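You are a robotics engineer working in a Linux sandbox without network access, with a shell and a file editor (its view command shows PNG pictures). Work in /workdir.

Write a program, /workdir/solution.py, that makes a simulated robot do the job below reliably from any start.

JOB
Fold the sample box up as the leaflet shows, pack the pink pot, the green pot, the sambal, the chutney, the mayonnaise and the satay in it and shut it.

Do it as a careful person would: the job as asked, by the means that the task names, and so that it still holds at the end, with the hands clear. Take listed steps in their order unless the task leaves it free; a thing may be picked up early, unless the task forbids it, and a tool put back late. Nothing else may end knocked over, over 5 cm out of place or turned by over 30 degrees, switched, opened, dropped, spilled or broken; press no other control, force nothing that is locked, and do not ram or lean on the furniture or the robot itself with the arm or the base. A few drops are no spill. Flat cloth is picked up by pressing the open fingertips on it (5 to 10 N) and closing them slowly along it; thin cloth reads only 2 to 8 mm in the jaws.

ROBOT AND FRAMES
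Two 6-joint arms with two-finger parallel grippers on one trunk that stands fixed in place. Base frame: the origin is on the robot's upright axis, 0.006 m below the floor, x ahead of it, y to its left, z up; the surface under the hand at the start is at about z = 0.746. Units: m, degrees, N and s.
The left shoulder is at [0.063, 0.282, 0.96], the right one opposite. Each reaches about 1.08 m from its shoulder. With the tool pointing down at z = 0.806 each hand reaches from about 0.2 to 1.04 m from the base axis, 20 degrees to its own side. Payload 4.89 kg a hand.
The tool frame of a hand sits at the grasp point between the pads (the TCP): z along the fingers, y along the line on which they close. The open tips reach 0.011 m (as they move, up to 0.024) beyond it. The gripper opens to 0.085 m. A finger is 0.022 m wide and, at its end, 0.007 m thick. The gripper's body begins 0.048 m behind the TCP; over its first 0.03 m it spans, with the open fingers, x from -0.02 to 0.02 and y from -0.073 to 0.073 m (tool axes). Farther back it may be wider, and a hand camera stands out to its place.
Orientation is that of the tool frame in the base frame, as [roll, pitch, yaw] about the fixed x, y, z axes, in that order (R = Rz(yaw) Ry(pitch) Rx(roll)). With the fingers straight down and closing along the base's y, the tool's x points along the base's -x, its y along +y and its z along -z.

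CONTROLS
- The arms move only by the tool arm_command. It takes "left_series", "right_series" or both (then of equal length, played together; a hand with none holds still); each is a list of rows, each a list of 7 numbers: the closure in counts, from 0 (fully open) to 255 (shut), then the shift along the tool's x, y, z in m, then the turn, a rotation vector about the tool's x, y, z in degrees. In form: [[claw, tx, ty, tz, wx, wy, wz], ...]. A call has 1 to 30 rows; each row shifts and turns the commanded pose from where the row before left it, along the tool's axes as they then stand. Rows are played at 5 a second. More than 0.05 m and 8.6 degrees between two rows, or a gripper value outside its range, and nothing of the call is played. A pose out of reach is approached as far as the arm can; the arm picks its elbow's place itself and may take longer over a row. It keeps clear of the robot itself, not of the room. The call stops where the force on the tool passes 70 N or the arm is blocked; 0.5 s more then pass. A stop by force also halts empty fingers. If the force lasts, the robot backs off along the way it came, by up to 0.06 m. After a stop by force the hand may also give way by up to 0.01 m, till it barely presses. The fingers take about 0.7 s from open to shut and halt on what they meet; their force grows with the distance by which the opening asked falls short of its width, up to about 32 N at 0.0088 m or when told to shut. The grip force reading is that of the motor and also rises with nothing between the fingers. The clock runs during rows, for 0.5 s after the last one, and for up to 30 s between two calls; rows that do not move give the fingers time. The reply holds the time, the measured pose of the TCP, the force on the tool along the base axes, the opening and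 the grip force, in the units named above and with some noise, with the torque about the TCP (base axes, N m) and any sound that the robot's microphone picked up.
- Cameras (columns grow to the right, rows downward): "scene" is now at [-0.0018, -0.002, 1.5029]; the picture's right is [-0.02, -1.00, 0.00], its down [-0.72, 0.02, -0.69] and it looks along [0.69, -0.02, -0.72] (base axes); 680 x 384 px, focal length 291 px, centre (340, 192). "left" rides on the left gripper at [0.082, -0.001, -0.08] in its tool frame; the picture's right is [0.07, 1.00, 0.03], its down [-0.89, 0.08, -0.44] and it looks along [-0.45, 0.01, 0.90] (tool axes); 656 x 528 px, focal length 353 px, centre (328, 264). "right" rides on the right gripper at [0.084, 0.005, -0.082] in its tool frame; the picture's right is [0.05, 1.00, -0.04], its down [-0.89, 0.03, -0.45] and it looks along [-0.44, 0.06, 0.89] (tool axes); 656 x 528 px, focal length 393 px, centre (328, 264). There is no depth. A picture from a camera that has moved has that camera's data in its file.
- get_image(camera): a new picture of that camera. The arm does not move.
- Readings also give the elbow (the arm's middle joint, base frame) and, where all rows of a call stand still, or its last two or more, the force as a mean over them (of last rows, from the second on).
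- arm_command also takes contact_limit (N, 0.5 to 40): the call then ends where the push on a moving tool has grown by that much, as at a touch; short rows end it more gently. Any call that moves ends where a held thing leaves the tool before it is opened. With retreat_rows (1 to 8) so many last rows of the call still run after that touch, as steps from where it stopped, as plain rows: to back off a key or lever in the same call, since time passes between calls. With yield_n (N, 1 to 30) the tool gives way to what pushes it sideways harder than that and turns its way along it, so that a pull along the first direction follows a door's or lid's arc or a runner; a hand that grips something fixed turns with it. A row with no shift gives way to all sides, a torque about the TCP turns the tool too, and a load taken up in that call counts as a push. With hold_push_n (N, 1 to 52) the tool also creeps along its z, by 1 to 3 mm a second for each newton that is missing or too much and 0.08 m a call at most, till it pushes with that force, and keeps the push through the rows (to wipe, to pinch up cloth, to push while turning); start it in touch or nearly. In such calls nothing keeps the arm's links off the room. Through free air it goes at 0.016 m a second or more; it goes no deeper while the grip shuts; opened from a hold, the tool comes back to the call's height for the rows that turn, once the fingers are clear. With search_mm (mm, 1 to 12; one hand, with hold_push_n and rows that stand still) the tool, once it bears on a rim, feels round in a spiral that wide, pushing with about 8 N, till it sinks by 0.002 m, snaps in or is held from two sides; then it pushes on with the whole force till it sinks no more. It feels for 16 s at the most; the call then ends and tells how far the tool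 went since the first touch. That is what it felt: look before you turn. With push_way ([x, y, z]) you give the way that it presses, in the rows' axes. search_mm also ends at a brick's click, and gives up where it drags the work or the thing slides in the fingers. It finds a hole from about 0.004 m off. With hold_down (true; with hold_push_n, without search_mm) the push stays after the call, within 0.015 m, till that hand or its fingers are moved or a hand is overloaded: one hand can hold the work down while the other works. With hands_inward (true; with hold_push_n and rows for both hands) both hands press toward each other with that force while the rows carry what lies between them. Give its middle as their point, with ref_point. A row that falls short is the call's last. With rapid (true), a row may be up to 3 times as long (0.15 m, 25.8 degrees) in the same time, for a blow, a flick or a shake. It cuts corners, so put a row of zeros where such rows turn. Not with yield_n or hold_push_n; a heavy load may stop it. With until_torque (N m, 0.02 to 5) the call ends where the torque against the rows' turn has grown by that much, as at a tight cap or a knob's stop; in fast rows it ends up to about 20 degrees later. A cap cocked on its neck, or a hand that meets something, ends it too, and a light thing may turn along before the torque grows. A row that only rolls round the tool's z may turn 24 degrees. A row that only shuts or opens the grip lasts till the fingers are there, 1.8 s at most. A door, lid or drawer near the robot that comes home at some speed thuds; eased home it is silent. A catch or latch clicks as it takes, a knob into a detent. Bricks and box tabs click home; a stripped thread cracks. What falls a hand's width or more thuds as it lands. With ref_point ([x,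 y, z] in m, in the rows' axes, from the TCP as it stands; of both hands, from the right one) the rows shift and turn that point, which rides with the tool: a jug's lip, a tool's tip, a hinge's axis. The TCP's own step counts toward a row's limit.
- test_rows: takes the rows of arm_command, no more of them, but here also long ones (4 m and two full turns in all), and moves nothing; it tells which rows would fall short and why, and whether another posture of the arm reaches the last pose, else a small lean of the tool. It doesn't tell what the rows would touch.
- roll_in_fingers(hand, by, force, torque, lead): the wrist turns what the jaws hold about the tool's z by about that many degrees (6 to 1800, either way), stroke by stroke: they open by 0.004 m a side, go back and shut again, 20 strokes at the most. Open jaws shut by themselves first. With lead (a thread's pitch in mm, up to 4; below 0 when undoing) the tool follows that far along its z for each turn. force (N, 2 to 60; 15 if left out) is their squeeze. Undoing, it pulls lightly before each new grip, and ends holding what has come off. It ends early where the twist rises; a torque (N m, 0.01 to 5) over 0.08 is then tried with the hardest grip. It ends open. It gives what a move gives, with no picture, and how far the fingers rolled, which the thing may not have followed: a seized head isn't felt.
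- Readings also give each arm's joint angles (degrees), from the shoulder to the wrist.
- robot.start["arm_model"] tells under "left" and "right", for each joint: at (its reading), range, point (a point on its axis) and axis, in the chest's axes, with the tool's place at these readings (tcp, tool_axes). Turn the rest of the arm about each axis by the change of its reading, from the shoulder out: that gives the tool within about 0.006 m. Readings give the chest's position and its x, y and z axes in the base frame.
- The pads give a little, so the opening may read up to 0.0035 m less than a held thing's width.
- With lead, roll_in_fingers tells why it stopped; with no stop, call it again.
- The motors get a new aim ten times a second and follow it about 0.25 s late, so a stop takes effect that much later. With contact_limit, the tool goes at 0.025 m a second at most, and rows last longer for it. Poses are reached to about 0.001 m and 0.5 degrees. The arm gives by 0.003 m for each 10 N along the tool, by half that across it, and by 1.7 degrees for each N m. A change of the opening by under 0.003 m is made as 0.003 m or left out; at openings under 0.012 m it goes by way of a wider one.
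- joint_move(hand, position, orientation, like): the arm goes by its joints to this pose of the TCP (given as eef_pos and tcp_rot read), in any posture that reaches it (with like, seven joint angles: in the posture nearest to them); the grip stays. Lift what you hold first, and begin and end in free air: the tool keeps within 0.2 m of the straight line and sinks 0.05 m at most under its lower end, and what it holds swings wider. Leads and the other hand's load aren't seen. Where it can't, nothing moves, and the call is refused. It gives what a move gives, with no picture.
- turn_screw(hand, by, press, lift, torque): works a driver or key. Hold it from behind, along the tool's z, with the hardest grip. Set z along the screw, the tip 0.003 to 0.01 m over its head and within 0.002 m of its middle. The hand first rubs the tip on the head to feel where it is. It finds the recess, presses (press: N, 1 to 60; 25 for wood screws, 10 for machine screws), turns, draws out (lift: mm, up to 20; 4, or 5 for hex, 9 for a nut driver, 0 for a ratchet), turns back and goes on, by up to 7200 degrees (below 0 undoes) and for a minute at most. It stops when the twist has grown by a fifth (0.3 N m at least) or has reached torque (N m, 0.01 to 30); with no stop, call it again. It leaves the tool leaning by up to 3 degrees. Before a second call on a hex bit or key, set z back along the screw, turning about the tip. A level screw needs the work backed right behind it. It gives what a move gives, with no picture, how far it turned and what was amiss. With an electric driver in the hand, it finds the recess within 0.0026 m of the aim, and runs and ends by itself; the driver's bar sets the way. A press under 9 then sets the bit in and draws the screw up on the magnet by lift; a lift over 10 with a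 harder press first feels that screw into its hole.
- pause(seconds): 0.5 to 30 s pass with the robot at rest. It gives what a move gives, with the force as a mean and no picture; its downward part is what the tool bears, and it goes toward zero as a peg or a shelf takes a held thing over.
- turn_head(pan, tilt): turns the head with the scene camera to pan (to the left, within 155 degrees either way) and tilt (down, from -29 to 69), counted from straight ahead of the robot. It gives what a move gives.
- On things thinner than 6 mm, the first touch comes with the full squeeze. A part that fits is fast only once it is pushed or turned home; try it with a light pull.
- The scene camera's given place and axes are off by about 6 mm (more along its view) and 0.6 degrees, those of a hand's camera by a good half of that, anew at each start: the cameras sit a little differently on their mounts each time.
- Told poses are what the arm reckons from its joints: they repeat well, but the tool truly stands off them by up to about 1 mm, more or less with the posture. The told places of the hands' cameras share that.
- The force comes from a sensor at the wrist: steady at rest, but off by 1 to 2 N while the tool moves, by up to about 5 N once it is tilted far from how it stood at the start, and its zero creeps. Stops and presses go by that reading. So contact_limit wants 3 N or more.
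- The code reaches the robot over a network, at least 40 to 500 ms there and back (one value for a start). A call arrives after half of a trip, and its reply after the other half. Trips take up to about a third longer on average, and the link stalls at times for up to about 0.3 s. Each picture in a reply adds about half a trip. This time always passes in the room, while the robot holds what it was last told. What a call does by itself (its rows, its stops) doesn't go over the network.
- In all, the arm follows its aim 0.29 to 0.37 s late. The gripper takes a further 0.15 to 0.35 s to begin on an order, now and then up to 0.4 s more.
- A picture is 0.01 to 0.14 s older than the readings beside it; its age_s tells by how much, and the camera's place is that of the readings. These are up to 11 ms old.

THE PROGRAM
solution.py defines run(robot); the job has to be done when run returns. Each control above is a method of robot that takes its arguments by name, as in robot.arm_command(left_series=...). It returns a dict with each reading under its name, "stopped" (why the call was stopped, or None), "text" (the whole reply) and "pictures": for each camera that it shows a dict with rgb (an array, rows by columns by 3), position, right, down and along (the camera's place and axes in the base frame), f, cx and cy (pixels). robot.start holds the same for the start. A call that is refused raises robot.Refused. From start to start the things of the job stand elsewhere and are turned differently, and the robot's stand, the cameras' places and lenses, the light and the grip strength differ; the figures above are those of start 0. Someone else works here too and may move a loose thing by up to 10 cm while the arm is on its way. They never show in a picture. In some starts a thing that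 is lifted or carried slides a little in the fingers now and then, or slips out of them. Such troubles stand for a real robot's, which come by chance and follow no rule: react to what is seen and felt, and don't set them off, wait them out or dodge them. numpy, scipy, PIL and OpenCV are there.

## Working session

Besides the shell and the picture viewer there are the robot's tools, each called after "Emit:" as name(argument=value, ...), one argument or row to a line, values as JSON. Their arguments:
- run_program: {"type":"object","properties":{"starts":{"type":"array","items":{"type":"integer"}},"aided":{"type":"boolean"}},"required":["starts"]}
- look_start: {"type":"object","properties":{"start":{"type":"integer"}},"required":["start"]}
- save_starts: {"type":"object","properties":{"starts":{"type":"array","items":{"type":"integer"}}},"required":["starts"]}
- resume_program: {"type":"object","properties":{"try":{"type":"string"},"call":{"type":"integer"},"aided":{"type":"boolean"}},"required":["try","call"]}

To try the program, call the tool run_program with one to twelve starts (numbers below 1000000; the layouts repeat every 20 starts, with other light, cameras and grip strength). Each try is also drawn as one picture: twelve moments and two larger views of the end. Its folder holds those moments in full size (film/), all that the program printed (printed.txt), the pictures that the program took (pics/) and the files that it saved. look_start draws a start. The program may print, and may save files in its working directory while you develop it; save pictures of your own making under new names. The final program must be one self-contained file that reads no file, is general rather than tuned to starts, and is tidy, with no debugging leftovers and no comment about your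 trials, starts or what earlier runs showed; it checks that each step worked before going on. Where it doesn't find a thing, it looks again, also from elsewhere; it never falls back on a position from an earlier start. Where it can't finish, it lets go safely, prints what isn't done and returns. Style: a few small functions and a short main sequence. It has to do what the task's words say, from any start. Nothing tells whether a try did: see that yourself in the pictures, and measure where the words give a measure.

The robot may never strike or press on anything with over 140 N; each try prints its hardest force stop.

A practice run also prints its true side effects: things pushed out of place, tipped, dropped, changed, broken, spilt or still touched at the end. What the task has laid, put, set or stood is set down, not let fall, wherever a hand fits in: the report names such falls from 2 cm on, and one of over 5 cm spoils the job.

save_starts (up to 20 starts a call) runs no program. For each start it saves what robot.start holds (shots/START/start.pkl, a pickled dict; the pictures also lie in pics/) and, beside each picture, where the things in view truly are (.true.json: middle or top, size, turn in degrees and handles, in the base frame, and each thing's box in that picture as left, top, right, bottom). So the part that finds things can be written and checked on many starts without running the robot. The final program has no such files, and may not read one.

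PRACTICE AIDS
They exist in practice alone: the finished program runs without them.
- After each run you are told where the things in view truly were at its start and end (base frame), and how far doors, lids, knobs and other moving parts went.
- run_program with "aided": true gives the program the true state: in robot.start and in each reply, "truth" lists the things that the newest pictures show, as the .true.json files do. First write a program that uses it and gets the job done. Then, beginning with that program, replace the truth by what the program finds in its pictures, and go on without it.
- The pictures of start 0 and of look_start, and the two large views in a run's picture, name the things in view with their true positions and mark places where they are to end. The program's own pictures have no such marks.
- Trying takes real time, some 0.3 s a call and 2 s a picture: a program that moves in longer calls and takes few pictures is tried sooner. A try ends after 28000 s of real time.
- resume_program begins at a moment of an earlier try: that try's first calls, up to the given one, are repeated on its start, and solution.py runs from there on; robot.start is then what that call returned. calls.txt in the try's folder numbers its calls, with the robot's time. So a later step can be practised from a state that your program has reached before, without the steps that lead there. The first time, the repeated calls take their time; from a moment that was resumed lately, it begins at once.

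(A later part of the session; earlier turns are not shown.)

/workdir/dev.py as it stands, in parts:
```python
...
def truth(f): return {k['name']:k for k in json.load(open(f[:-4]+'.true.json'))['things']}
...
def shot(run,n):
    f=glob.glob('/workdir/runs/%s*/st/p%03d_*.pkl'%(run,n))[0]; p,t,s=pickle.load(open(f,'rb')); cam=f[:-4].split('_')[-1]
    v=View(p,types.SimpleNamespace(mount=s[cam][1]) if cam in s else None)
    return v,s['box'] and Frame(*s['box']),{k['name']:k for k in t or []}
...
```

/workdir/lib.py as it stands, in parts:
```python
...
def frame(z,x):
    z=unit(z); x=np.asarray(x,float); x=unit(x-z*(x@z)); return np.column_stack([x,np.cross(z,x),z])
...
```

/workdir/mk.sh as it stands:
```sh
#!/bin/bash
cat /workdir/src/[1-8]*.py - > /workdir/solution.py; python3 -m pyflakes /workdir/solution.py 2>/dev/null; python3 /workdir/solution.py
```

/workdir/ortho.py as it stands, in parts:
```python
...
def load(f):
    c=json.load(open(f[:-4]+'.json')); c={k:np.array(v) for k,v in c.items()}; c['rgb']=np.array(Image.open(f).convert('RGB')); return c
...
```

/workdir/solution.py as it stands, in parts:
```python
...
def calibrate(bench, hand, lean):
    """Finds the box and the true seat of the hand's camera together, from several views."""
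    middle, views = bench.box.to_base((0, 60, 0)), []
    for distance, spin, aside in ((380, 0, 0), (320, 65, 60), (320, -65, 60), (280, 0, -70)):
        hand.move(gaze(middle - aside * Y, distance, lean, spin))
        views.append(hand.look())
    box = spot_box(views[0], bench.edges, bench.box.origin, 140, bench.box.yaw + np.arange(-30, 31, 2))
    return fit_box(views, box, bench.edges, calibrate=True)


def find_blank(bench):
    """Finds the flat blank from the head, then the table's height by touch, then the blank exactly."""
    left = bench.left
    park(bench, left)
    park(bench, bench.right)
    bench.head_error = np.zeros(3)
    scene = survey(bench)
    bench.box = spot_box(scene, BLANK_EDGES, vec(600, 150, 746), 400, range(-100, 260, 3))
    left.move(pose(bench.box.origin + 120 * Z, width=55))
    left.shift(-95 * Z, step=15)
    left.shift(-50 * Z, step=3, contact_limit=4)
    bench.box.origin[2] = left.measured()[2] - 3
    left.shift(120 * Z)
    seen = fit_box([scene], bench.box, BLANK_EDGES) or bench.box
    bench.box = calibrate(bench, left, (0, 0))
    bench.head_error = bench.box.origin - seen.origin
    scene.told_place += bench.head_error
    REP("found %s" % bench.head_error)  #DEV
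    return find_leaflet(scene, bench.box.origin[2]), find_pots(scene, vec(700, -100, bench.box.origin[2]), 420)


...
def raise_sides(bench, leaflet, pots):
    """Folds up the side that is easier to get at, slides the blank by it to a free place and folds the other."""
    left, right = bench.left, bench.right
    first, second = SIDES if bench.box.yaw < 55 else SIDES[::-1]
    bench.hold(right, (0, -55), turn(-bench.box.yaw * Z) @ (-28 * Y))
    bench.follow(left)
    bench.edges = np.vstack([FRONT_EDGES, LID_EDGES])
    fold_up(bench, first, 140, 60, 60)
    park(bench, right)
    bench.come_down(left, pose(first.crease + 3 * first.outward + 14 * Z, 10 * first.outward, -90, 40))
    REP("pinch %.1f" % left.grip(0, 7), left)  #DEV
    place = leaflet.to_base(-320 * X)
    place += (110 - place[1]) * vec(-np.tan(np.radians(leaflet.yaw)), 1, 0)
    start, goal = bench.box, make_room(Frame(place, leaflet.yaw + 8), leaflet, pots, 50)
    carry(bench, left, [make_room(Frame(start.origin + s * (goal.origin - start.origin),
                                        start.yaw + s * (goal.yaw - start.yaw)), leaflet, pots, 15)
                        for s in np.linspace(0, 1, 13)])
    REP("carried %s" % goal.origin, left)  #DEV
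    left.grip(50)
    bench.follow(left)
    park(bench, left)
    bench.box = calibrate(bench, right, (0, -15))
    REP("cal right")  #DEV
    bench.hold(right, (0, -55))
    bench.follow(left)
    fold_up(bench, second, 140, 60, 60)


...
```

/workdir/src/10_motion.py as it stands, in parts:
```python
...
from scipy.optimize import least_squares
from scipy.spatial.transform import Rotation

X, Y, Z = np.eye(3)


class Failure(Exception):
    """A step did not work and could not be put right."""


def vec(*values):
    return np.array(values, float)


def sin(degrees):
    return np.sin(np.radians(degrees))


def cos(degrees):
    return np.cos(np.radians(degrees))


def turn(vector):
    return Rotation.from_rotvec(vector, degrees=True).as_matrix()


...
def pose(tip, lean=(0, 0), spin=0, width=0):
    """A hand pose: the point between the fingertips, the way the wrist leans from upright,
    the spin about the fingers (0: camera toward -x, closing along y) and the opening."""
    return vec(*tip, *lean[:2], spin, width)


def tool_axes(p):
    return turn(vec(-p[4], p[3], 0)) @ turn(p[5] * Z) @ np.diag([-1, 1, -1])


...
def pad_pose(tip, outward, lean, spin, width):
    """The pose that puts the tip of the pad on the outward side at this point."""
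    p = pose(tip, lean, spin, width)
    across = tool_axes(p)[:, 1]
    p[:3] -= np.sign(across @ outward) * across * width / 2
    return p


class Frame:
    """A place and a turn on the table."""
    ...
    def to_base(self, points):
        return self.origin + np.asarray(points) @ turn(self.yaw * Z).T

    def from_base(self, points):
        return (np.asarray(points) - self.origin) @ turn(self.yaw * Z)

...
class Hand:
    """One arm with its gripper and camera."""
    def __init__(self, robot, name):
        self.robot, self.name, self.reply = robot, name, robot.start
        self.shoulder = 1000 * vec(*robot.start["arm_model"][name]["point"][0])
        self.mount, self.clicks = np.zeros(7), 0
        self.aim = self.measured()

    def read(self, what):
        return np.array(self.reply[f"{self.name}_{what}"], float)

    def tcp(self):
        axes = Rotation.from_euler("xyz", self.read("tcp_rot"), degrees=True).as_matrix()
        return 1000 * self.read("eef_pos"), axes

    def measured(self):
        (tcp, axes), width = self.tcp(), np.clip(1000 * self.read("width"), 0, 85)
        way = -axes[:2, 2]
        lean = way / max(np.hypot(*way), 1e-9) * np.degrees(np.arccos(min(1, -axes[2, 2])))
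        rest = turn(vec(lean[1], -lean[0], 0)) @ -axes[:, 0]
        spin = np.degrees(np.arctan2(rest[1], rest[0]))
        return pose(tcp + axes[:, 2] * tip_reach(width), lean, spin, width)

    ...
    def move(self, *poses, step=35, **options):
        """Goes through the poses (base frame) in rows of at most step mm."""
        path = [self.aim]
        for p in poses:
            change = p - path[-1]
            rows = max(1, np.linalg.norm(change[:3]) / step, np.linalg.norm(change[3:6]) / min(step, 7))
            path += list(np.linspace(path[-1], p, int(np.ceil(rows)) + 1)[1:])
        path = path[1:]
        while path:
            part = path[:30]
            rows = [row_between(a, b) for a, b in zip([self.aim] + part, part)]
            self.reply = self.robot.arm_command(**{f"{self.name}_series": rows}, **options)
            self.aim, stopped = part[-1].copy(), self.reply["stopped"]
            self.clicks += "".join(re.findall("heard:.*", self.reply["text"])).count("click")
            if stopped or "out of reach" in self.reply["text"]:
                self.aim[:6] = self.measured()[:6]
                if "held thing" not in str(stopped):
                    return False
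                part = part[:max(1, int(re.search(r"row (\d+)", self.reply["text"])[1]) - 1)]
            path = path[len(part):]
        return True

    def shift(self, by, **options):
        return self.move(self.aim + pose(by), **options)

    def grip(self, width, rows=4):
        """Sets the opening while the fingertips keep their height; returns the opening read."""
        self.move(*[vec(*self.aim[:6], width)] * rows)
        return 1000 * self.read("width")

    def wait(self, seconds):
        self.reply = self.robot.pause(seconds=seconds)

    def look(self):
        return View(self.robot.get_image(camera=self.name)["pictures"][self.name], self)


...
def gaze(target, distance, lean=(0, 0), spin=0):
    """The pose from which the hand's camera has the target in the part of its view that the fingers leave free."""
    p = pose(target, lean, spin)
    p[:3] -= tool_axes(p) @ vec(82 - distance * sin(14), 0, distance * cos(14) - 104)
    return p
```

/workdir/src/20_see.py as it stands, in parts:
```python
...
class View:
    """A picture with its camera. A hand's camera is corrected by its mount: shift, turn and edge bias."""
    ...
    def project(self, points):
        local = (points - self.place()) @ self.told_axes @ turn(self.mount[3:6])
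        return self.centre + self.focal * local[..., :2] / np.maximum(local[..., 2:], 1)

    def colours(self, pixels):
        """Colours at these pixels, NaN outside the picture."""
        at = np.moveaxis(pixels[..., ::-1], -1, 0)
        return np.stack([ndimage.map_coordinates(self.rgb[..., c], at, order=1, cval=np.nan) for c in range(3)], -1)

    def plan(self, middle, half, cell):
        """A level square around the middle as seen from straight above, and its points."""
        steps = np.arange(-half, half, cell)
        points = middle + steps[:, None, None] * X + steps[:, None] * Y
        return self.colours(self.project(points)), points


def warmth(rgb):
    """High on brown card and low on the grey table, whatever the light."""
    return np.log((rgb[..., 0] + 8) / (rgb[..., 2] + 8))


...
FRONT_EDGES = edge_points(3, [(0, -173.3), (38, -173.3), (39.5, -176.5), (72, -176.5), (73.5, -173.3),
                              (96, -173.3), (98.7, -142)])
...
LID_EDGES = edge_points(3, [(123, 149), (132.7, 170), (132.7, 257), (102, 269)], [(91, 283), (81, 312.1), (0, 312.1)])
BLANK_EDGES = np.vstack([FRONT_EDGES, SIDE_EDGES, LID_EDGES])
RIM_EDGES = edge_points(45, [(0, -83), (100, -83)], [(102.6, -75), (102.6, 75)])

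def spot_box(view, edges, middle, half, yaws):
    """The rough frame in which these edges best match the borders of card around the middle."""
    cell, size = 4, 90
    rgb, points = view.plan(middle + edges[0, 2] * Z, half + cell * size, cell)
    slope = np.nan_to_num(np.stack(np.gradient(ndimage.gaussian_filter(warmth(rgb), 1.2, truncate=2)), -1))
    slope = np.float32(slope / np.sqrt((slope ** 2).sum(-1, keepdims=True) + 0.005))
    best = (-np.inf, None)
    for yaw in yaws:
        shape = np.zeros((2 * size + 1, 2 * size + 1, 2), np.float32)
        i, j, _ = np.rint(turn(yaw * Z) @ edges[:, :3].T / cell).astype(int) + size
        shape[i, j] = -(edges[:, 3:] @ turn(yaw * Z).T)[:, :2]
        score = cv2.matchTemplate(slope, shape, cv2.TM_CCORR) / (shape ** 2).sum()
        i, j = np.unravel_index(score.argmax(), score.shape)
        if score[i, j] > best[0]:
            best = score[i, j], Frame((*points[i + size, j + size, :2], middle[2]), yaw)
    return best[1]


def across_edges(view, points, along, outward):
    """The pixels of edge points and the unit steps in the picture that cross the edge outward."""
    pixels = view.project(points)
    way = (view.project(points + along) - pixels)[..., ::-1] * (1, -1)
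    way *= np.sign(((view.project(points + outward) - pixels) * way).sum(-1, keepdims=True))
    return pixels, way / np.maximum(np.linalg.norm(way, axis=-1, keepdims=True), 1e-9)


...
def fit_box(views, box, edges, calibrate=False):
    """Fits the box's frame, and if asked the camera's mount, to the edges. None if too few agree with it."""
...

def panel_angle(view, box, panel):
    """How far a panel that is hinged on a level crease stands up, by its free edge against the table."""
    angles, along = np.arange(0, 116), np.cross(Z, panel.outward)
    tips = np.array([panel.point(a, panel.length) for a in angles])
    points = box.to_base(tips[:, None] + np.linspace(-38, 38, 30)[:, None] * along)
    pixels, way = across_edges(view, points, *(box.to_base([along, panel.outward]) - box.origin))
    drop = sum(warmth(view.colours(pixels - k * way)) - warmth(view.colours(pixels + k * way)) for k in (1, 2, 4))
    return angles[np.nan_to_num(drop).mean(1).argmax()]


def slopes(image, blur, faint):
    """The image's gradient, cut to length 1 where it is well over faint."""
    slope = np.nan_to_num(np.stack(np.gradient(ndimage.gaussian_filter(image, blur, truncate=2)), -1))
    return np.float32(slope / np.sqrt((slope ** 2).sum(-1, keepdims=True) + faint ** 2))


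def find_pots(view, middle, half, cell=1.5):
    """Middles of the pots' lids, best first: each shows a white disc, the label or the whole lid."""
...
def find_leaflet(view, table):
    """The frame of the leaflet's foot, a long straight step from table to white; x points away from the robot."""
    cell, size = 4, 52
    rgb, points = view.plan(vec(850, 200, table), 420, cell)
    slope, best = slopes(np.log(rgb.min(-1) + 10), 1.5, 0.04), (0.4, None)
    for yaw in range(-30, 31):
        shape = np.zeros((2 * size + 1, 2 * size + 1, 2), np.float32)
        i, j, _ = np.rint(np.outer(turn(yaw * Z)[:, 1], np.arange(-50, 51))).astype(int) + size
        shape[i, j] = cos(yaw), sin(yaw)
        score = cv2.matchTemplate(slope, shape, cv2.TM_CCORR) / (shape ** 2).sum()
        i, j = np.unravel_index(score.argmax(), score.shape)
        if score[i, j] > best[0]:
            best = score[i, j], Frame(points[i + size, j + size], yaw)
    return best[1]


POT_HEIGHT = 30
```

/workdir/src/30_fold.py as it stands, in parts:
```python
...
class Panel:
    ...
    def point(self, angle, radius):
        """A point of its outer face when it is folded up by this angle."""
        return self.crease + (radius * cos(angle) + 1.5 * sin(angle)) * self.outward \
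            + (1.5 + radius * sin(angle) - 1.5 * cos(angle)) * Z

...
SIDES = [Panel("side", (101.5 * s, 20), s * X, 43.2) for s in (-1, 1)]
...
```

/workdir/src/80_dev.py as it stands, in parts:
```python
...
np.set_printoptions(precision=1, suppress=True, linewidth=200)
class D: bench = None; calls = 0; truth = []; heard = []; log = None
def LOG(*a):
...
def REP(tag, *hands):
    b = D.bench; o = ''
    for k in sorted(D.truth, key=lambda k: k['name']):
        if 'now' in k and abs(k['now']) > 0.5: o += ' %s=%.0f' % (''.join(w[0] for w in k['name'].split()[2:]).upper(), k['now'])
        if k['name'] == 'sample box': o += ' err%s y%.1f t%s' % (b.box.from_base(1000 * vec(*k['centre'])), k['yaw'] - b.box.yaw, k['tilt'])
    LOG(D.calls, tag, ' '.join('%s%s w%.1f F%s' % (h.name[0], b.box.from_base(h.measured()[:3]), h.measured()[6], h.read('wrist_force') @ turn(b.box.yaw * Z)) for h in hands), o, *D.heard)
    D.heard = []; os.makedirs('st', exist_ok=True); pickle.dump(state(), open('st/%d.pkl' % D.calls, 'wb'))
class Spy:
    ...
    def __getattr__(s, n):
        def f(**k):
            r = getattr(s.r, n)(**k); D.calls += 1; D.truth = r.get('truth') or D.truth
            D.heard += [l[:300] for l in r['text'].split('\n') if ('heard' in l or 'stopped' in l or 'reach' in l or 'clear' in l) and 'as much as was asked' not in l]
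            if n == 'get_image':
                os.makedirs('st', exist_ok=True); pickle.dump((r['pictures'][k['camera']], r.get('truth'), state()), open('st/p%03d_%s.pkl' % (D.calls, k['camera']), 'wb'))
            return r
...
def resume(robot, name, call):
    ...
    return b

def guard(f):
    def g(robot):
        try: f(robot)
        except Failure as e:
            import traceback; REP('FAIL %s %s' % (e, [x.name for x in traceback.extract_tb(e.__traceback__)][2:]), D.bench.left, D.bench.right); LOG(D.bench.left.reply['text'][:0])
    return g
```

```bash
cd /workdir && cat > t_pots.py <<'E'
exec(open('dev.py').read())
L=pickle.load(open('v/lay.pkl','rb'))
N=('pink pot','green pot','sambal','chutney','mayonnaise','satay')
for s,(lo,ly,bo,by,pots) in enumerate(L):
    t=truth('shots/%d/pics/000_scene.png'%s); lf=Frame(lo,ly)
    if s==0: print({n:(k.get('size'),k.get('foot_top_z')) for n,k in t.items() if 'sample' not in n})
    d=np.sort(np.linalg.norm(pots[:,:2]-(60,-420),axis=1))
    pp=np.linalg.norm(pots[:,None]-pots,axis=-1)+999*np.eye(6)
    oth=[]
    for n,k in t.items():
        if n in N or 'sample' in n: continue
        q=abs(Frame(1000*vec(*k['centre']),k['yaw']).from_base(pots)[:,:2])-500*vec(*k['size'][:2])
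        oth.append((int(np.linalg.norm(np.maximum(q,0),axis=1).min()),n))
    q=lf.from_base(pots); q=q[(q[:,0]>-70)&(q[:,1]>-330)]
    print(s,'near %d far'%d[0],d[d>890].astype(int),'pp %d'%pp.min(),sorted(oth)[:2],q[:,:2].astype(int).tolist())
E
python3 t_pots.py
```

```text
{'pink pot': ([0.049, 0.049, 0.028], [0.746, 0.775]), 'green pot': ([0.049, 0.049, 0.028], [0.746, 0.775]), 'sambal': ([0.049, 0.049, 0.028], [0.746, 0.775]), 'chutney': ([0.049, 0.049, 0.028], [0.746, 0.775]), 'mayonnaise': ([0.049, 0.049, 0.028], [0.746, 0.775]), 'satay': ([0.049, 0.049, 0.028], [0.746, 0.775]), 'top rail': ([0.29, 0.021, 0.012], [0.746, 0.759]), 'rack frame': ([0.28, 0.22, 0.056], [0.746, 0.802])}
0 near 548 far [946] pp 74 [(105, 'top rail'), (164, 'rack frame')] [[50, -325]]
1 near 630 far [914] pp 90 [] [[45, -324]]
2 near 604 far [937] pp 108 [(105, 'top rail'), (162, 'rack frame')] [[31, -279]]
3 near 621 far [1000] pp 67 [] [[55, -290]]
4 near 554 far [] pp 70 [(56, 'top rail'), (185, 'rack frame')] []
5 near 439 far [] pp 81 [(75, 'leaflet'), (104, 'top rail')] [[-48, -305]]
6 near 505 far [] pp 101 [(52, 'top rail')] [[-28, -251]]
7 near 452 far [] pp 100 [(123, 'top rail'), (203, 'peg cap')] [[-66, -328]]
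8 near 497 far [] pp 84 [(71, 'top rail'), (182, 'rack frame')] [[-16, -240]]
9 near 577 far [911] pp 89 [(96, 'top rail'), (174, 'rack frame')] [[73, -290], [-65, -140]]
10 near 686 far [] pp 67 [(95, 'top rail')] [[-13, -279]]
11 near 605 far [942] pp 94 [(99, 'top rail')] [[73, -282]]
12 near 563 far [892] pp 75 [] []
13 near 642 far [908] pp 74 [(80, 'top rail')] [[41, -258]]
14 near 573 far [895 966] pp 82 [] []
15 near 530 far [939] pp 80 [(131, 'top rail')] []
16 near 565 far [] pp 81 [(43, 'top rail'), (161, 'rack frame')] []
17 near 519 far [] pp 75 [(43, 'top rail'), (147, 'rack frame')] []
18 near 545 far [] pp 65 [(52, 'top rail'), (190, 'rack frame')] [[-67, -252]]
19 near 538 far [] pp 82 [(79, 'top rail'), (162, 'rack frame')] [[-5, -254]]
```

```bash
cd /workdir && cat > t_ear.py <<'E'
exec(open('dev.py').read())
def ear_angle(view, box, panel, end):
    lean, angles = panel_angle(view, box, panel), np.arange(0, 130, 2)
    inward = sin(lean) * -panel.outward + cos(lean) * Z
    ways = np.outer(cos(angles), end * Y) + np.outer(sin(angles), inward)
    corner = panel.point(lean, 41.5) * (1, 0, 1) + 78.3 * end * Y + 1.5 * inward
    pixels = view.project(box.to_base(corner + ways[:, None] * np.arange(10, 32)[:, None]))
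    grey = np.log(view.rgb.mean(-1) + 20)
    dark = ndimage.grey_closing(grey, 7) - grey
    score = ndimage.map_coordinates(ndimage.gaussian_filter(dark, 1), [pixels[..., 1], pixels[..., 0]], order=1).mean(1)
    return lean, angles[score.argmax()], round(float(score.max()),2), round(float(np.median(score)),2)
for n in (77,92,101,116,126):
    v,b,t=shot('029',n); b=fit_box([v],b,LID_EDGES) or b
    print(n,[tuple(map(float,ear_angle(v,b,p,e))) for e in (1,-1) for p in SIDES],[t.get('sample box %s %s ear'%(s,e),{}).get('now') for e in ('back','front') for s in ('left','right')])
print(truth('shots/5/pics/000_scene.png')['leaflet'])
E
python3 t_ear.py | grep -v fit
```

```text
77 [(77.0, 0.0, 0.32, 0.02), (71.0, 126.0, 0.22, 0.01), (77.0, 0.0, 0.34, 0.02), (71.0, 0.0, 0.16, 0.01)] [None, None, 0.1, 0.0]
92 [(75.0, 78.0, 0.37, 0.02), (70.0, 76.0, 0.25, 0.01), (75.0, 0.0, 0.35, 0.02), (70.0, 0.0, 0.18, 0.01)] [None, None, 0.1, 0.0]
101 [(75.0, 78.0, 0.37, 0.04), (5.0, 0.0, 0.09, 0.02), (75.0, 0.0, 0.31, 0.02), (5.0, 0.0, 0.08, 0.02)] [76.8, 75.2, None, None]
116 [(74.0, 78.0, 0.33, 0.04), (6.0, 0.0, 0.07, 0.02), (74.0, 78.0, 0.37, 0.03), (6.0, 116.0, 0.04, 0.02)] [76.8, 75.1, 78.8, 77.7]
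126 [(74.0, 78.0, 0.35, 0.05), (6.0, 0.0, 0.08, 0.02), (74.0, 78.0, 0.36, 0.03), (6.0, 114.0, 0.04, 0.02)] [76.8, 75.1, 78.8, None]
{'name': 'leaflet', 'centre': [0.874, 0.166, 0.876], 'size': [0.42, 0.193, 0.265], 'yaw': -95.0, 'tilt': 0, 'foot_top_z': [0.743, 1.009], 'box': [271, 54, 385, 149]}
```

```bash
cd /workdir && cp -r src src_v1 && python3 - <<'E'
s=open('src/10_motion.py').read()
s=s.replace("from scipy.spatial.transform import Rotation\n","from scipy.spatial.distance import cdist\nfrom scipy.spatial.transform import Rotation\n")
s=s.replace('''    """A step did not work and could not be put right."""

''','''    """A step did not work."""


def check(condition, trouble):
    if not condition:
        raise Failure(trouble)

''')
s=s.replace("self.mount, self.clicks = np.zeros(7), 0","self.mount, self.clicks, self.loaded = np.zeros(7), 0, False")
s=s.replace('''                if "held thing" not in str(stopped):
                    return False
''','''                lost = "held thing" in str(stopped)
                if self.loaded or not lost:
                    self.loaded &= not lost
                    return False
''')
open('src/10_motion.py','w').write(s)

s=open('src/20_see.py').read()
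a=s.index("def panel_angle"); b=s.index("def slopes")
s=s[:a]+'''def outline_match(view, box, lines, outward):
    """Which of these lines of points (box frame) is best seen as the border of card against the table."""
    points = box.to_base(lines)
    pixels, way = across_edges(view, points, points[:, 1:2] - points[:, :1], box.to_base(outward) - box.origin)
    drop = sum(warmth(view.colours(pixels - k * way)) - warmth(view.colours(pixels + k * way)) for k in (1, 2, 4))
    return np.percentile(np.nan_to_num(drop), 35, axis=1).argmax()


def panel_angle(view, box, panel):
    """How far a panel that is hinged on a level crease stands up, by its free edge."""
    along = np.outer(np.linspace(-38, 38, 30), np.cross(Z, panel.outward))
    return outline_match(view, box, [panel.point(a, panel.length) + along for a in range(116)], panel.outward)


def ear_angle(view, box, panel, end):
    """How far an ear of a standing side is folded in, by the dark flutes in its top edge."""
    grey = np.log(view.rgb.mean(-1) + 20)
    flutes = ndimage.gaussian_filter(ndimage.grey_closing(grey, 7) - grey, 1)
    angles, scores = np.arange(0, 111, 2), []
    for lean in range(58, 93):
        inward = cos(lean) * Z - sin(lean) * panel.outward
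        corner = panel.point(lean, 41.5) * (1, 0, 1) + 78.3 * end * Y + 1.5 * inward
        ways = np.outer(cos(angles), end * Y) + np.outer(sin(angles), inward)
        pixels = view.project(box.to_base(corner + ways[:, None] * np.arange(8, 32)[:, None]))
        scores.append(np.sqrt(ndimage.map_coordinates(flutes, [pixels[..., 1], pixels[..., 0]], order=1)).mean(1))
    return angles[np.max(scores, 0).argmax()]


'''+s[b:]
s=s.replace("np.arange(-50, 51)","np.arange(-52, 53)").replace("cell, size = 4, 52","cell, size = 4, 53")
s=s.replace("\n\nPOT_HEIGHT = 30\n","\n").replace("\n\n\ndef spot_box","\nPOT_HEIGHT, POT_RADIUS = 30, 26\n\n\ndef spot_box")
open('src/20_see.py','w').write(s)
E
cat > src/30_fold.py <<'E'
# ---------------------------------------------------------------- the two hands at the box

class Bench:
    """The two hands and what is known of the things between them."""

    def __init__(self, robot):
        self.robot, self.left, self.right = robot, Hand(robot, "left"), Hand(robot, "right")
        self.box = self.leaflet = self.view = None
        self.edges, self.head_error, self.packed = BLANK_EDGES, np.zeros(3), 0

    def go(self, hand, *poses, **options):
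        """Moves through poses given in the box frame."""
        hand.must(*map(self.box.place, poses), **options)

    def rise(self, hand, height):
        climb = (self.box.origin[2] if self.box else TABLE) + height - hand.aim[2]
        if climb > 1:
            hand.shift(climb * Z, step=20)

    def come_down(self, hand, p, height=90):
        """Goes to a pose in the box frame from straight above it, without bearing on anything."""
        self.rise(hand, height)
        self.go(hand, *[vec(*p[:2], max(z, p[2]), *p[3:]) for z in (height, 70, 70)])
        self.go(hand, p, step=5, contact_limit=12)

    def park(self, *hands):
        """Takes hands up and out of the other's way and the head's view."""
        for hand in hands:
            self.rise(hand, 160)
            home = pose((430, hand.shoulder[1], 1050))
            if not np.allclose(hand.aim, home):
                hand.move(home)

    def survey(self):
        """The view from the head, set right by where the hand's camera found the blank."""
        self.park(self.left, self.right)
        view = View(self.robot.get_image(camera="scene")["pictures"]["scene"])
        view.told_place += self.head_error
        return view

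    def follow(self, hand, y, distance=330, lean=None):
        """Looks where the box lies now, at this part of its length."""
        lean = lean or ((8, 0) if hand is self.left else (0, -12))
        self.rise(hand, 110)
        for farther in (0, 70, 0, 140):
            self.go(hand, gaze((0, y, 0), distance + farther, lean))
            self.view, last = hand.look(), self.box
            box = fit_box([self.view], last, self.edges)
            if not box or np.linalg.norm(box.origin - last.origin) > 12:
                rough = spot_box(self.view, self.edges, last.origin, 140, last.yaw + np.arange(-44, 45, 2))
                box = fit_box([self.view], rough, self.edges)
            self.box = box or last
            if box and np.linalg.norm(box.origin - last.origin) < 25:
                return
        raise Failure("the box is lost from sight")

    def hold(self, hand, p, y):
        """Presses the box to the table with one hand, then looks at it with the other."""
        other = self.left if hand is self.right else self.right
        self.park(other)
        self.come_down(hand, p + pose(22 * Z))
        self.go(hand, p, step=4)
        REP("hold", hand)  #DEV
        self.follow(other, y)
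        check(np.linalg.norm(self.box.place(p)[:3] - hand.aim[:3]) < 10, "the box moved under the hand")

    def let_go(self):
        """Sets down what is carried, opens what is pinched and takes both hands away."""
        for hand in (self.left, self.right):
            if hand.loaded:
                hand.shift(-70 * Z, step=4, contact_limit=4)
            hand.loaded = False
            if hand.width() > hand.aim[6] + 1.5:
                hand.grip(min(85, hand.width() + 14))
            self.park(hand)


def pressing(y, lean):
    """Shut fingers that press on flat card on the box's middle line, with the camera on their low side."""
    return pose((0, y, -8), lean, np.degrees(np.arctan2(-lean[1], -lean[0])))


def make_room(frame, outline, leaflet, pots, gap):
    """Shifts a frame away from the leaflet and to the left of the pots till the outline clears them."""
    away, left = leaflet.to_base([-X, Y]) - leaflet.origin
    middle, half = (outline.max(0) + outline.min(0)) / 2, np.ptp(outline, axis=0) / 2 + POT_RADIUS + gap
    while True:
        if leaflet.from_base(frame.to_base(outline))[:, 0].max() > -10 - gap:
            frame.origin += 3 * away
        elif (abs(frame.from_base(pots) - middle) < half)[:, :2].all(1).any():
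            frame.origin += 3 * left
        else:
            return frame


def slide_box(bench, hand, grip, outline, gap):
    """Pinches a wall and slides the box by it to where both hands reach all round it."""
    pots = pots_on_table(bench)
    bench.follow(hand, 60)
    bench.come_down(hand, grip)
    check(hand.grip(0, 7) > 1.5, "the fingers missed the wall")
    start, outline = bench.box, outline[:, :3]
    goal = make_room(Frame((585, 110, start.origin[2]), 4), outline, bench.leaflet, pots, gap)
    frames = [make_room(Frame(start.origin + s * (goal.origin - start.origin), start.yaw + s * (goal.yaw - start.yaw)),
                        outline, bench.leaflet, pots, 15) for s in np.linspace(0, 1, 13)]
    hand.move(*[frame.place(vec(*grip[:6], 0)) for frame in frames], step=6)
    bench.box = min(frames, key=lambda frame: np.linalg.norm((frame.place(grip) - hand.aim)[:6]))
    REP("carried %s" % goal.origin, hand)  #DEV
    hand.grip(50)
    bench.follow(hand, 60)
    check(np.linalg.norm(bench.box.origin - goal.origin) < 15 and abs(bench.box.yaw - goal.yaw) < 4,
          "the box did not follow the hand")


# ---------------------------------------------------------------- folding

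class Panel:
    """A panel that lies flat at first: the middle of its crease, the way to its free edge and how far that is."""

    def __init__(self, crease, outward, length):
        self.crease, self.outward, self.length = vec(*crease, 0), outward, length

    def point(self, angle, radius):
        """A point of its outer face when it is folded up by this angle."""
        return self.crease + (radius * cos(angle) + 1.5 * sin(angle)) * self.outward \
            + (1.5 + radius * sin(angle) - 1.5 * cos(angle)) * Z

    def pad(self, out, height, lean):
        """The open hand astride the free edge, with its outer pad so far out from the crease and so high."""
        return self.pad_at(self.crease + out * self.outward + height * Z, lean)

    def pad_at(self, point, lean):
        return pad_pose(point, self.outward, lean * self.outward, -90 * abs(self.outward[0]), 55)


SIDES = [Panel((101.5 * s, 20), s * X, 43.2) for s in (-1, 1)]
WINGS = [Panel((97.3 * s, 218), s * X, 35.4) for s in (-1, 1)]
FLAP = Panel((0, 277.8), Y, 34.3)
FRONT = Panel((0, -81.5), -Y, 91.8)
ROLL = Panel((0, -115), -Y, 58.3)


def prise(bench, hand, panel, push):
    """Lifts a flat panel by the friction of a pad on its cut edge, so far that it stays off the table."""
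    edge, radius = panel.length, panel.length - push
    bench.come_down(hand, panel.pad(edge + 6, 8, 7))
    bench.go(hand, panel.pad(edge + 6, -1, 7), panel.pad(radius, -1, 7), step=3)
    REP(" pushed", hand)  #DEV
    bench.go(hand, *[panel.pad(radius * cos(a), radius * sin(a) - 1, 7 + a / 3) for a in range(5, 56, 5)], step=4)
    REP(" lifted", hand)  #DEV
    bench.go(hand, panel.pad(edge + 8, radius * sin(55) + 2, 20), panel.pad(edge + 8, 2, 20), step=8)


def overfold(bench, hand, panel, over):
    """Goes under a raised panel and pushes it over to this angle, from which it springs back."""
    edge, radius = panel.length, panel.length - 10
    under = [panel.pad(edge - 4, 2, 20), panel.pad(0.8 * edge, 0.29 * edge, 20), panel.pad_at(panel.point(35, radius), 20)]
    arc = [panel.pad_at(panel.point(a, radius), np.clip(42 - 0.4 * a, 8, 20)) for a in np.linspace(50, over, 9)]
    bench.go(hand, *under, *arc, step=5)
    hand.wait(8)
    REP(" over %d" % over, hand)  #DEV
    bench.go(hand, *arc[::-1], step=7)


def fold_up(bench, panel, over, least):
    """Folds a panel with the left hand, harder each time, till it rests at the least angle or more."""
    hand, angle = bench.left, panel_angle(bench.view, bench.box, panel)
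    for push in (8, 10, 12):
        if angle >= least:
            break
        if angle < 45:
            prise(bench, hand, panel, push)
        else:
            over = min(over + (least + 4 - angle) / 0.6, 178)
            bench.come_down(hand, panel.pad(panel.length, 6, 20))
        overfold(bench, hand, panel, over)
        bench.follow(hand, np.clip(panel.crease[1], 60, 160))
        angle = panel_angle(bench.view, bench.box, panel)
        REP("seen at %d" % angle, hand)  #DEV
    check(angle >= least, "the card does not stay up")


def fold_ear(bench, hand, panel, end):
    """Sweeps an ear of a standing side inward with the shut fingers till it stays there."""
    def behind(angle):
        along = cos(angle) * end * Y - sin(angle) * panel.outward
        back = sin(angle) * end * Y + cos(angle) * panel.outward
        point = 106 * panel.outward + vec(0, 78 * end, 20) + 35 * along + (1.5 + abs(back) @ (12, 11, 0)) * back
        return pose(point, 8 * end * Y, -90 * end)

    angle = ear_angle(bench.view, bench.box, panel, end)
    for over in (143, 158):
        if angle >= 66:
            break
        bench.come_down(hand, behind(-15))
        bench.go(hand, *map(behind, np.linspace(0, over, 11)), step=8)
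        hand.wait(4)
        bench.go(hand, *map(behind, np.linspace(over, 55, 6)), step=12)
        bench.follow(hand, 15 + 45 * end)
        angle = ear_angle(bench.view, bench.box, panel, end)
        REP("ear seen at %d" % angle, hand)  #DEV
    check(angle >= 66, "an ear does not stay folded in")


def lid_point(wall, lid, along, out=1.5):
    """A point so far along the lid and out from it, with the back wall and the lid folded by these angles."""
    angle = wall + lid
    return vec(0, 81.5 + 43 * cos(wall) + along * cos(angle) + out * sin(angle),
               1.5 + 43 * sin(wall) + along * sin(angle) - out * cos(angle))


def behind_lid(wall, lid, along, lean=30):
    """The shut fingers against the lid's outside: with their tips, or with their flank under its edge."""
    p = pose(lid_point(wall, lid, along), lean * Y, -90)
    if wall + lid < 90 - lean:
        p[:3] = lid_point(wall, lid, 154.5) + (154.5 - along) * tool_axes(p)[:, 2]
    return p + pose(11 * tool_axes(p)[:, 0])


def on_front_wall(lean, height=-7):
    """The shut fingers on the front wall's top, with their flank flush with its inside."""
    return pose((0, -83 + 2.5 * cos(lean), 46 + 2.5 * sin(lean) + height), -lean * Y, 90)


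def push_lid_up(bench):
    """Goes under the lid's edge with the left hand and stands the back wall up; returns the way it took."""
    arc = [behind_lid(wall, 5, np.interp(wall, (45, 90), (138, 40)), np.interp(wall, (20, 50), (30, 45)))
           for wall in range(5, 91, 5)]
    arc.insert(0, arc[0] + pose(25 * Y))
    bench.come_down(bench.left, arc[0], 220)
    for i in range(0, 19, 4): bench.go(bench.left, *arc[i:i + 4], step=16); REP("raising", bench.left)  #DEV
    return arc  #DEV
    bench.go(bench.left, *arc, step=14)
    return arc


# ---------------------------------------------------------------- packing

SLOTS = np.array([(x, y, 3 + POT_HEIGHT) for x, y in ((60, 34), (0, 34), (60, -32), (-60, 34), (0, -32), (-60, -32))])
OPEN_HAND = np.array([(i * x, j * y, -up) for i in (-1, 0, 1) for j in (-1, 1)
                      for x, y, up in ((11, 40, 0), (11, 47, 18), (11, 47, 33), (15, 58, 55), (20, 68, 80), (35, 45, 120))])


def pots_on_table(bench):
    return find_pots(bench.survey(), vec(700, -50, bench.box.origin[2]), 450)


def round_pot(top, lean, spin, width):
    """The fingers on both sides of a pot's lid. They lean toward the camera, which lets the arm reach farther."""
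    p = pose(top - 2 * Z, -lean * vec(cos(spin), sin(spin)), spin, width)
    return p + pose(14 * tool_axes(p)[:, 2])


def best_grasp(bench, pot, others):
    """The lean and spin within reach that keep the open hand clearest of other pots, the box and the leaflet."""
    leaflet = bench.leaflet.to_base([(0.57 * z, y, z) for z in range(0, 150, 10) for y in range(-210, 211, 10)])
    walls = np.vstack([leaflet, bench.box.to_base(RIM_EDGES[:, :3])])

    def merit(grasp):
        p = round_pot(pot, *grasp, 66)
        hand, wrist = p[:3] + OPEN_HAND @ tool_axes(p).T, p[:3] - 235 * tool_axes(p)[:, 2]
        room = min(cdist(hand, walls).min(), cdist(hand, others).min(initial=99) - POT_RADIUS, 18)
        stretch = max(0, np.linalg.norm((wrist - bench.right.shoulder)[:2]) - 900)
        return room - stretch - 0.3 * grasp[0] - 0.02 * abs(grasp[1] - 45)

    return max(((lean, spin) for lean in range(0, 36, 7) for spin in range(-45, 135, 15)), key=merit)


def next_pot(bench):
    """A pot that is not yet set in its place: one that fell in the box, else the farthest on the table."""
    def loose(pots):
        return pots[cdist(bench.box.from_base(pots), SLOTS[:bench.packed]).min(1, initial=99) > 25]

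    pots = loose(pots_in_box(bench))
    if not len(pots):
        pots = loose(pots_on_table(bench))
    for x, y in ((500, -100), (800, -100), (800, -330), (500, -330), (450, 120), (760, 120)):
        if not len(pots):
            spot = vec(x, y, bench.box.origin[2])
            bench.right.move(gaze(spot, 380, (0, -10)))
            pots = loose(find_pots(bench.right.look(), spot, 250))
    check(len(pots), "a pot is nowhere to be seen")
    return max(pots, key=lambda pot: np.linalg.norm(pot - bench.right.shoulder))


def pots_in_box(bench):
    """Looks at the box with the left hand, from where it is not in the right one's way."""
    bench.follow(bench.left, 0, 480, (0, 30))
    pots = find_pots(bench.view, bench.box.origin + 3 * Z, 110)
    return pots[(abs(bench.box.from_base(pots)[:, :2]) < (90, 70)).all(1)]


def pick_up(bench, pot):
    """Closes in on a pot till it is seen between the fingers, then grips it lightly. Returns the lean."""
    hand, floor = bench.right, pot[2] - POT_HEIGHT
    for _ in range(3):
        bench.rise(hand, 110)
        hand.move(gaze(pot, 290, (-12, -8), 30))
        pots = find_pots(hand.look(), vec(*pot[:2], floor), 160)
        pots = pots[cdist(bench.box.from_base(pots), SLOTS[:bench.packed]).min(1, initial=99) > 25]
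        check(len(pots), "a pot is gone from its place")
        pots = pots[np.argsort(np.linalg.norm(pots - pot, axis=1))]
        pot, grasp = pots[0], best_grasp(bench, pots[0], pots[1:])
        hand.must(round_pot(pot + 100 * Z, *grasp, 66), round_pot(pot + 45 * Z, *grasp, 66))
        near = find_pots(hand.look(), vec(*pot[:2], floor), 12)
        REP("hover %s %s %s" % (grasp, pot, near - pot), hand)  #DEV
        if len(near):
            break
    check(len(near), "a pot is not under the hand")
    hand.must(round_pot(near[0] + 25 * Z, *grasp, 66), round_pot(near[0], *grasp, 66), step=5, contact_limit=6)
    for width in range(53, 36, -4):
        hand.loaded = hand.grip(width) > width + 1.8
        REP(" grip %d %.1f" % (width, hand.read("grip_force")), hand)  #DEV
        if hand.loaded:
            return grasp[0]
    raise Failure("the fingers missed a pot")


def set_in_box(bench, lean):
    """Carries the pot just over the box's wall and lowers it till the floor bears it."""
    hand = bench.right
    pots_in_box(bench)
    place = round_pot(SLOTS[bench.packed], lean, 45, hand.aim[6])
    above = bench.box.place(place + pose(52 * Z))
    hand.must(vec(*hand.aim[:2], above[2], *hand.aim[3:]), step=10)
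    hand.must(above, step=18)
    hand.move(bench.box.place(place - pose(3 * Z)), step=4, contact_limit=4)
    REP("down", hand)  #DEV
    check(hand.loaded and above[2] - hand.aim[2] > 36, "a pot did not get down to the box's floor")
    hand.loaded = False
    hand.grip(hand.width() + 9)
    bench.packed += 1
    bench.park(hand)


E
python3 - <<'E'
s=open('/workdir/src/10_motion.py').read()
s=s.replace('''    def shift(self, by''','''    def must(self, *poses, **options):
        if not self.move(*poses, **options):
            raise Failure(f"the {self.name} hand did not get there: {self.reply['stopped'] or 'out of reach'}")

    def shift(self, by''')
s=s.replace('''    def measured(self):
        (tcp, axes), width = self.tcp(), np.clip(1000 * self.read("width"), 0, 85)''','''    def width(self):
        return np.clip(1000 * self.read("width"), 0, 85)

    def measured(self):
        (tcp, axes), width = self.tcp(), self.width()''')
s=s.replace('return 1000 * self.read("width")','return self.width()')
s=s.replace("X, Y, Z = np.eye(3)\n","X, Y, Z = np.eye(3)\nTABLE = 746  # rough height of the table, till it has been touched\n")
open('/workdir/src/10_motion.py','w').write(s)
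s=open('/workdir/src/80_dev.py').read()
a=s.index("            D.heard +="); b=s.index("            if n == 'get_image'")
s=s[:a]+'''            D.heard += [l[:200] for l in r['text'].split('\\n') if l.strip() and n != 'get_image' and not l.startswith(('left_', 'right_', 'chest', 'head', 'time_s', 'left joint', 'right joint')) and 'as much as was asked' not in l and 'mean' not in l]
'''+s[b:]
s=s[:s.index("def guard")]
s=s.replace("""        if 'now' in k and abs(k['now']) > 0.5: o +=""","""        if k['name'] in POTS:
            c = 1000 * vec(*k['centre'])
            if np.linalg.norm(c - D.last.setdefault(k['name'], c)) > 1.5: o += ' %s%s t%s' % (k['name'][:3], b.box.from_base(c).round(), k['tilt']); D.last[k['name']] = c
        if 'now' in k and abs(k['now'] - D.last.get(k['name'], 0)) > 1.2: D.last[k['name']] = k['now']; o +=""")
s=s.replace("class D: bench","POTS = ('pink pot', 'green pot', 'sambal', 'chutney', 'mayonnaise', 'satay')\nclass D: last = {}; bench")
s=s.replace("""' err%s y%.1f t%s' % (b.box.from_base(1000 * vec(*k['centre'])), k['yaw'] - b.box.yaw, k['tilt'])""","""' e%s' % vec(*b.box.from_base(1000 * vec(*k['centre']))[:2], k['yaw'] - b.box.yaw).round().astype(int) + (' TILT%s' % k['tilt'] if k['tilt'] else '')""")
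s=s.replace("""b.box.from_base(h.measured()[:3]), h.measured()[6], h.read('wrist_force') @ turn(b.box.yaw * Z))""","""b.box.from_base(h.measured()[:3]).round().astype(int), h.measured()[6], (h.read('wrist_force') @ turn(b.box.yaw * Z)).round().astype(int))""")
open('/workdir/src/80_dev.py','w').write(s)
E
cat > src/40_steps.py <<'E'
# ---------------------------------------------------------------- the steps of the job

def calibrate(bench, hand, lean):
    """Finds the box and the true seat of the hand's camera together, from several views."""
    middle, views = bench.box.to_base((0, 60, 0)), []
    for distance, spin, aside in ((380, 0, 0), (320, 65, 60), (320, -65, 60), (280, 0, -70)):
        hand.move(gaze(middle - aside * Y, distance, lean, spin))
        views.append(hand.look())
    hand.mount[:] = 0
    bench.box = spot_box(views[0], bench.edges, bench.box.origin, 140, bench.box.yaw + np.arange(-44, 45, 2))
    box = fit_box(views, bench.box, bench.edges, calibrate=True)
    last = box and fit_box(views[-1:], box, bench.edges)
    check(last and np.linalg.norm(last.origin - box.origin) < 2, "the views of the blank do not agree")
    bench.box = box


def find_the_blank(bench):
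    """Finds the flat blank from the head, then the table's height by touch, then the blank exactly."""
    hand, scene = bench.left, bench.survey()
    for pan in (15, -15, 0):
        bench.box = fit_box([scene], spot_box(scene, BLANK_EDGES, vec(600, 150, TABLE), 400, range(-100, 260, 3)), BLANK_EDGES)
        if bench.box and find_leaflet(scene, TABLE):
            break
        bench.robot.turn_head(pan=pan, tilt=50)
        scene = bench.survey()
    else:
        raise Failure("the blank and its leaflet are nowhere to be seen")
    bench.go(hand, pose(120 * Z, width=55))
    bench.go(hand, pose(25 * Z, width=55), step=15)
    check(not hand.shift(-50 * Z, step=3, contact_limit=4), "the fingers did not meet the blank")
    bench.box.origin[2] = hand.measured()[2] - 3
    bench.rise(hand, 120)
    seen = fit_box([scene], bench.box, BLANK_EDGES) or bench.box
    calibrate(bench, hand, (0, 0))
    bench.park(hand)
    scene = bench.survey()
    seen = fit_box([scene], bench.box, BLANK_EDGES) or bench.box
    bench.head_error += bench.box.origin - seen.origin
    scene.told_place += bench.box.origin - seen.origin
    bench.leaflet = find_leaflet(scene, bench.box.origin[2])
    REP("found %s" % bench.head_error)  #DEV
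    check(bench.leaflet, "the leaflet is lost from sight")


def handy_side(bench):
    return SIDES[int(bench.box.yaw > 55)]


def fold_up_one_side(bench):
    bench.hold(bench.right, pressing(-55, turn(-bench.box.yaw * Z) @ (-28 * Y)), 60)
    bench.edges = np.vstack([FRONT_EDGES, LID_EDGES])
    fold_up(bench, handy_side(bench), 140, 60)


def slide_the_blank_clear(bench):
    side = max(SIDES, key=lambda panel: panel_angle(bench.view, bench.box, panel))
    slide_box(bench, bench.left, pose(side.crease + 3 * side.outward + 14 * Z, 10 * side.outward, -90, 40), BLANK_EDGES, 50)


def sight_in_the_right_hand(bench):
    bench.park(bench.left)
    calibrate(bench, bench.right, (0, -15))
    REP("cal right")  #DEV


def fold_the_sides_and_back_ears(bench):
    bench.hold(bench.right, pressing(-55, -28 * Y), 60)
    for panel in SIDES:
        fold_up(bench, panel, 140, 60)
    for panel in SIDES:
        fold_ear(bench, bench.left, panel, 1)


def fold_the_front_ears(bench):
    bench.hold(bench.left, pressing(50, 28 * Y), -30)
    for panel in SIDES:
        fold_ear(bench, bench.right, panel, -1)


def crease_the_front_wall(bench):
    hand = bench.right
    bench.hold(bench.left, pressing(50, 28 * Y), -30)
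    prise(bench, hand, ROLL, 7)
    under = [FRONT.pad(91.5 * cos(a) - s * sin(20), 91.5 * sin(a) - s * cos(20), 20)
             for a, s in ((20, 12), (35, 18), (50, 25), (70, 30), (80, 30), (50, 25), (30, 15))]
    bench.go(hand, FRONT.pad(87, 3, 20), *under, step=8)
    bench.go(hand, pose((0, -150, 110), width=55), gaze((0, -30, 0), 330, (0, -12)))
    angle = panel_angle(hand.look(), bench.box, ROLL)
    REP("front up %d" % angle, hand)  #DEV
    check(angle > 20, "the front wall lies flat again")
    bench.edges = LID_EDGES


def lock_the_front_wall(bench):
    """Lays the wall over the ears, squares the sides so that the ears lie in it, rolls it shut and seats its tabs."""
    left, right = bench.left, bench.right
    bench.hold(left, pressing(50, 28 * Y), 60)
    bench.come_down(right, pose((0, -170, 40)), 110)
    bench.go(right, *[pose((0, y, z)) for y, z in ((-135, 45), (-115, 58), (-95, 63), (-80, 68), (-65, 64), (-55, 56),
                                                   (-50, 49))], step=6)
    REP("roof", right)  #DEV
    for panel in SIDES:
        outside, square = (pose(x * panel.outward + (0, 50, 25), 25 * Y, -90) for x in (145, 113))
        bench.come_down(left, outside)
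        bench.go(left, square, square, square, outside, step=6)
        REP("ratchet", left)  #DEV
    bench.follow(left, 170, lean=(8, 15))
    bench.come_down(left, pressing(60, 28 * Y) + pose(22 * Z))
    bench.go(left, pressing(60, 28 * Y), step=4)
    pads = ((-65, -50, 49), (-85, -50, 49), (-105, -50, 49), (-105, -50, 36), (-86, -51, 32), (-85, -54, 18),
            (-84, -57, 15), (-84, -64, 15), (-83, -72, 16), (-79, -79, 17))
    for outer, inner, z in pads:
        bench.go(right, *[pose((0, (outer + inner) / 2, z), width=inner - outer)] * 3, step=4)
    right.grip(0, 20)
    REP("shut", right)  #DEV
    right.grip(56)
    bench.come_down(right, pose((0, -76, 55)), 70)
    bench.go(right, *[pose((0, -76, 31))] * 8, step=3)
    REP("seat", right)  #DEV
    bench.rise(right, 110)
    check(right.clicks >= 2, "the front wall's tabs did not click home")
    bench.edges = np.vstack([RIM_EDGES, LID_EDGES])


def slide_the_box_nearer(bench):
    slide_box(bench, bench.right, pose((0, -78.5, 26), width=40), bench.edges, 35)


def fold_the_wings_and_flap(bench):
    bench.hold(bench.right, pressing(180, -28 * Y), 160)
    for panel in WINGS:
        fold_up(bench, panel, 158, 86)
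    fold_up(bench, FLAP, 140, 72)


def raise_the_back_wall(bench):
    """Lifts the lid by its flap till it stays off the table, then pushes it upright from underneath."""
    hand = bench.left
    bench.edges = RIM_EDGES
    bench.hold(bench.right, on_front_wall(30), 60)
    bench.come_down(hand, pose((0, 280, 20), 5 * Y, 0, 40))
    check(hand.grip(0, 7) > 1.5, "the fingers missed the lid's flap")
    lift = [pose(lid_point(a, 4, 155, -18.5), (5 - 1.15 * a) * Y) for a in range(3, 49, 3)]
    bench.go(hand, *lift, *lift[:3:-1], step=12)
    hand.grip(30)
    hand.shift(-50 * tool_axes(hand.aim)[:, 2])
    REP("lifted", hand)  #DEV
    arc = push_lid_up(bench)
    hand.wait(8)
    bench.go(hand, *arc[::-1], step=16)
    bench.rise(hand, 260)
    bench.park(bench.right)
    pots_in_box(bench)
    card, lid_end = (np.median(warmth(bench.view.plan(bench.box.to_base((0, y, 0)), 12, 2)[0])) for y in (0, 262))
    REP("raised %.2f %.2f" % (card, lid_end), hand)  #DEV
    check(card - lid_end > 0.2, "the lid lies flat again")


def pack_a_pot(bench):
    set_in_box(bench, pick_up(bench, next_pot(bench)))


def count_the_pots(bench):
    check(len(pots_in_box(bench)) == len(SLOTS), "not all the pots stand in the box")
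    REP("counted")  #DEV


def lid_angle(bench):
    """How far the lid is folded down, by its far edge as seen from the side."""
    bench.go(bench.left, gaze((0, 0, 45), 330, (-25, 0)))
    lines = [[lid_point(90, a, along) + 99 * X for along in range(70, 150, 3)] for a in range(60, 93)]
    return 60 + outline_match(bench.left.look(), bench.box, lines, X)


def shut_the_lid(bench):
    """Pushes the lid down while the right hand holds the box and steers the flap in behind the front wall."""
    left, right = bench.left, bench.right
    bench.park(left)
    bench.follow(right, -20)
    bench.come_down(right, on_front_wall(30, 10))
    bench.go(right, on_front_wall(30), step=3)
    pots_in_box(bench)
    check(np.linalg.norm(bench.box.place(on_front_wall(30))[:3] - right.aim[:3]) < 6, "the box moved under the hand")
    push_lid_up(bench)
    for a in (15, 25, 35, 45, 55, 62, 69):
        bench.go(left, behind_lid(90, a, np.interp(a, (5, 69), (40, 105)), np.interp(a, (5, 35), (45, 30))), step=8, contact_limit=25)
        REP("lid %d" % a, left)  #DEV
    bench.go(right, *map(on_front_wall, (25, 20, 15, 8)), step=3)
    right.look(); REP("horn", right)  #DEV
    bench.go(left, *[behind_lid(90, a, 105) for a in (73, 77, 81)], step=4, contact_limit=25)
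    right.look(); REP("lid 81", left)  #DEV
    bench.go(right, on_front_wall(8, 4), on_front_wall(20, 8) - pose(45 * Y), step=6)
    bench.go(left, *[behind_lid(90, a, 105) for a in (85, 89, 93)], step=3)
    left.wait(8)
    right.look(); REP("lid down", left)  #DEV
    bench.park(right)
    left.shift(30 * Z, step=4)
    bench.rise(left, 150)
    left.wait(5)
    angle = lid_angle(bench)
    REP("lid seen at %d" % angle)  #DEV
    check(angle >= 88, "the lid does not stay shut")


STEPS = [find_the_blank, fold_up_one_side, slide_the_blank_clear, sight_in_the_right_hand, fold_the_sides_and_back_ears,
         fold_the_front_ears, crease_the_front_wall, lock_the_front_wall, slide_the_box_nearer, fold_the_wings_and_flap,
         raise_the_back_wall, *[pack_a_pot] * len(SLOTS), count_the_pots, shut_the_lid]


def carry_out(bench, step):
    """Tries a step a few times, letting go after each failure. Returns whether it worked."""
    for _ in range(4):
        try:
            step(bench)
            REP("== " + step.__name__)  #DEV
            return True
        except (Failure, bench.robot.Refused) as trouble:
            print(f"{step.__name__.replace('_', ' ')}: {trouble}")
            bench.box and REP("FAIL %s: %s" % (step.__name__, str(trouble)[:150]), bench.left, bench.right)  #DEV
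            if D.once: return False  #DEV
            bench.let_go()
    return False


def run(robot):
    bench = Bench(robot)
    for done, step in enumerate(STEPS):
        if not carry_out(bench, step):
            print("Not done:", ", ".join(rest.__name__.replace("_", " ") for rest in STEPS[done:]))
            break
    bench.let_go()


E
sed -i 's/class D: last/class D: once = False; last/' src/80_dev.py
cat >> src/80_dev.py <<'E'
def rest(b, first, once=True, skip=0):
    D.once = once
    for step in STEPS[STEPS.index(first) + skip:]:
        if not carry_out(b, step): break
    else: b.let_go()

E
./mk.sh <<'E'
def run(robot):
    b=resume(robot,"031_start12",177)
    b.leaflet=Frame((870,256,b.box.origin[2]),10); b.edges=np.vstack([RIM_EDGES,LID_EDGES])
    rest(b,slide_the_box_nearer)
E
```

```text
(no output)
```

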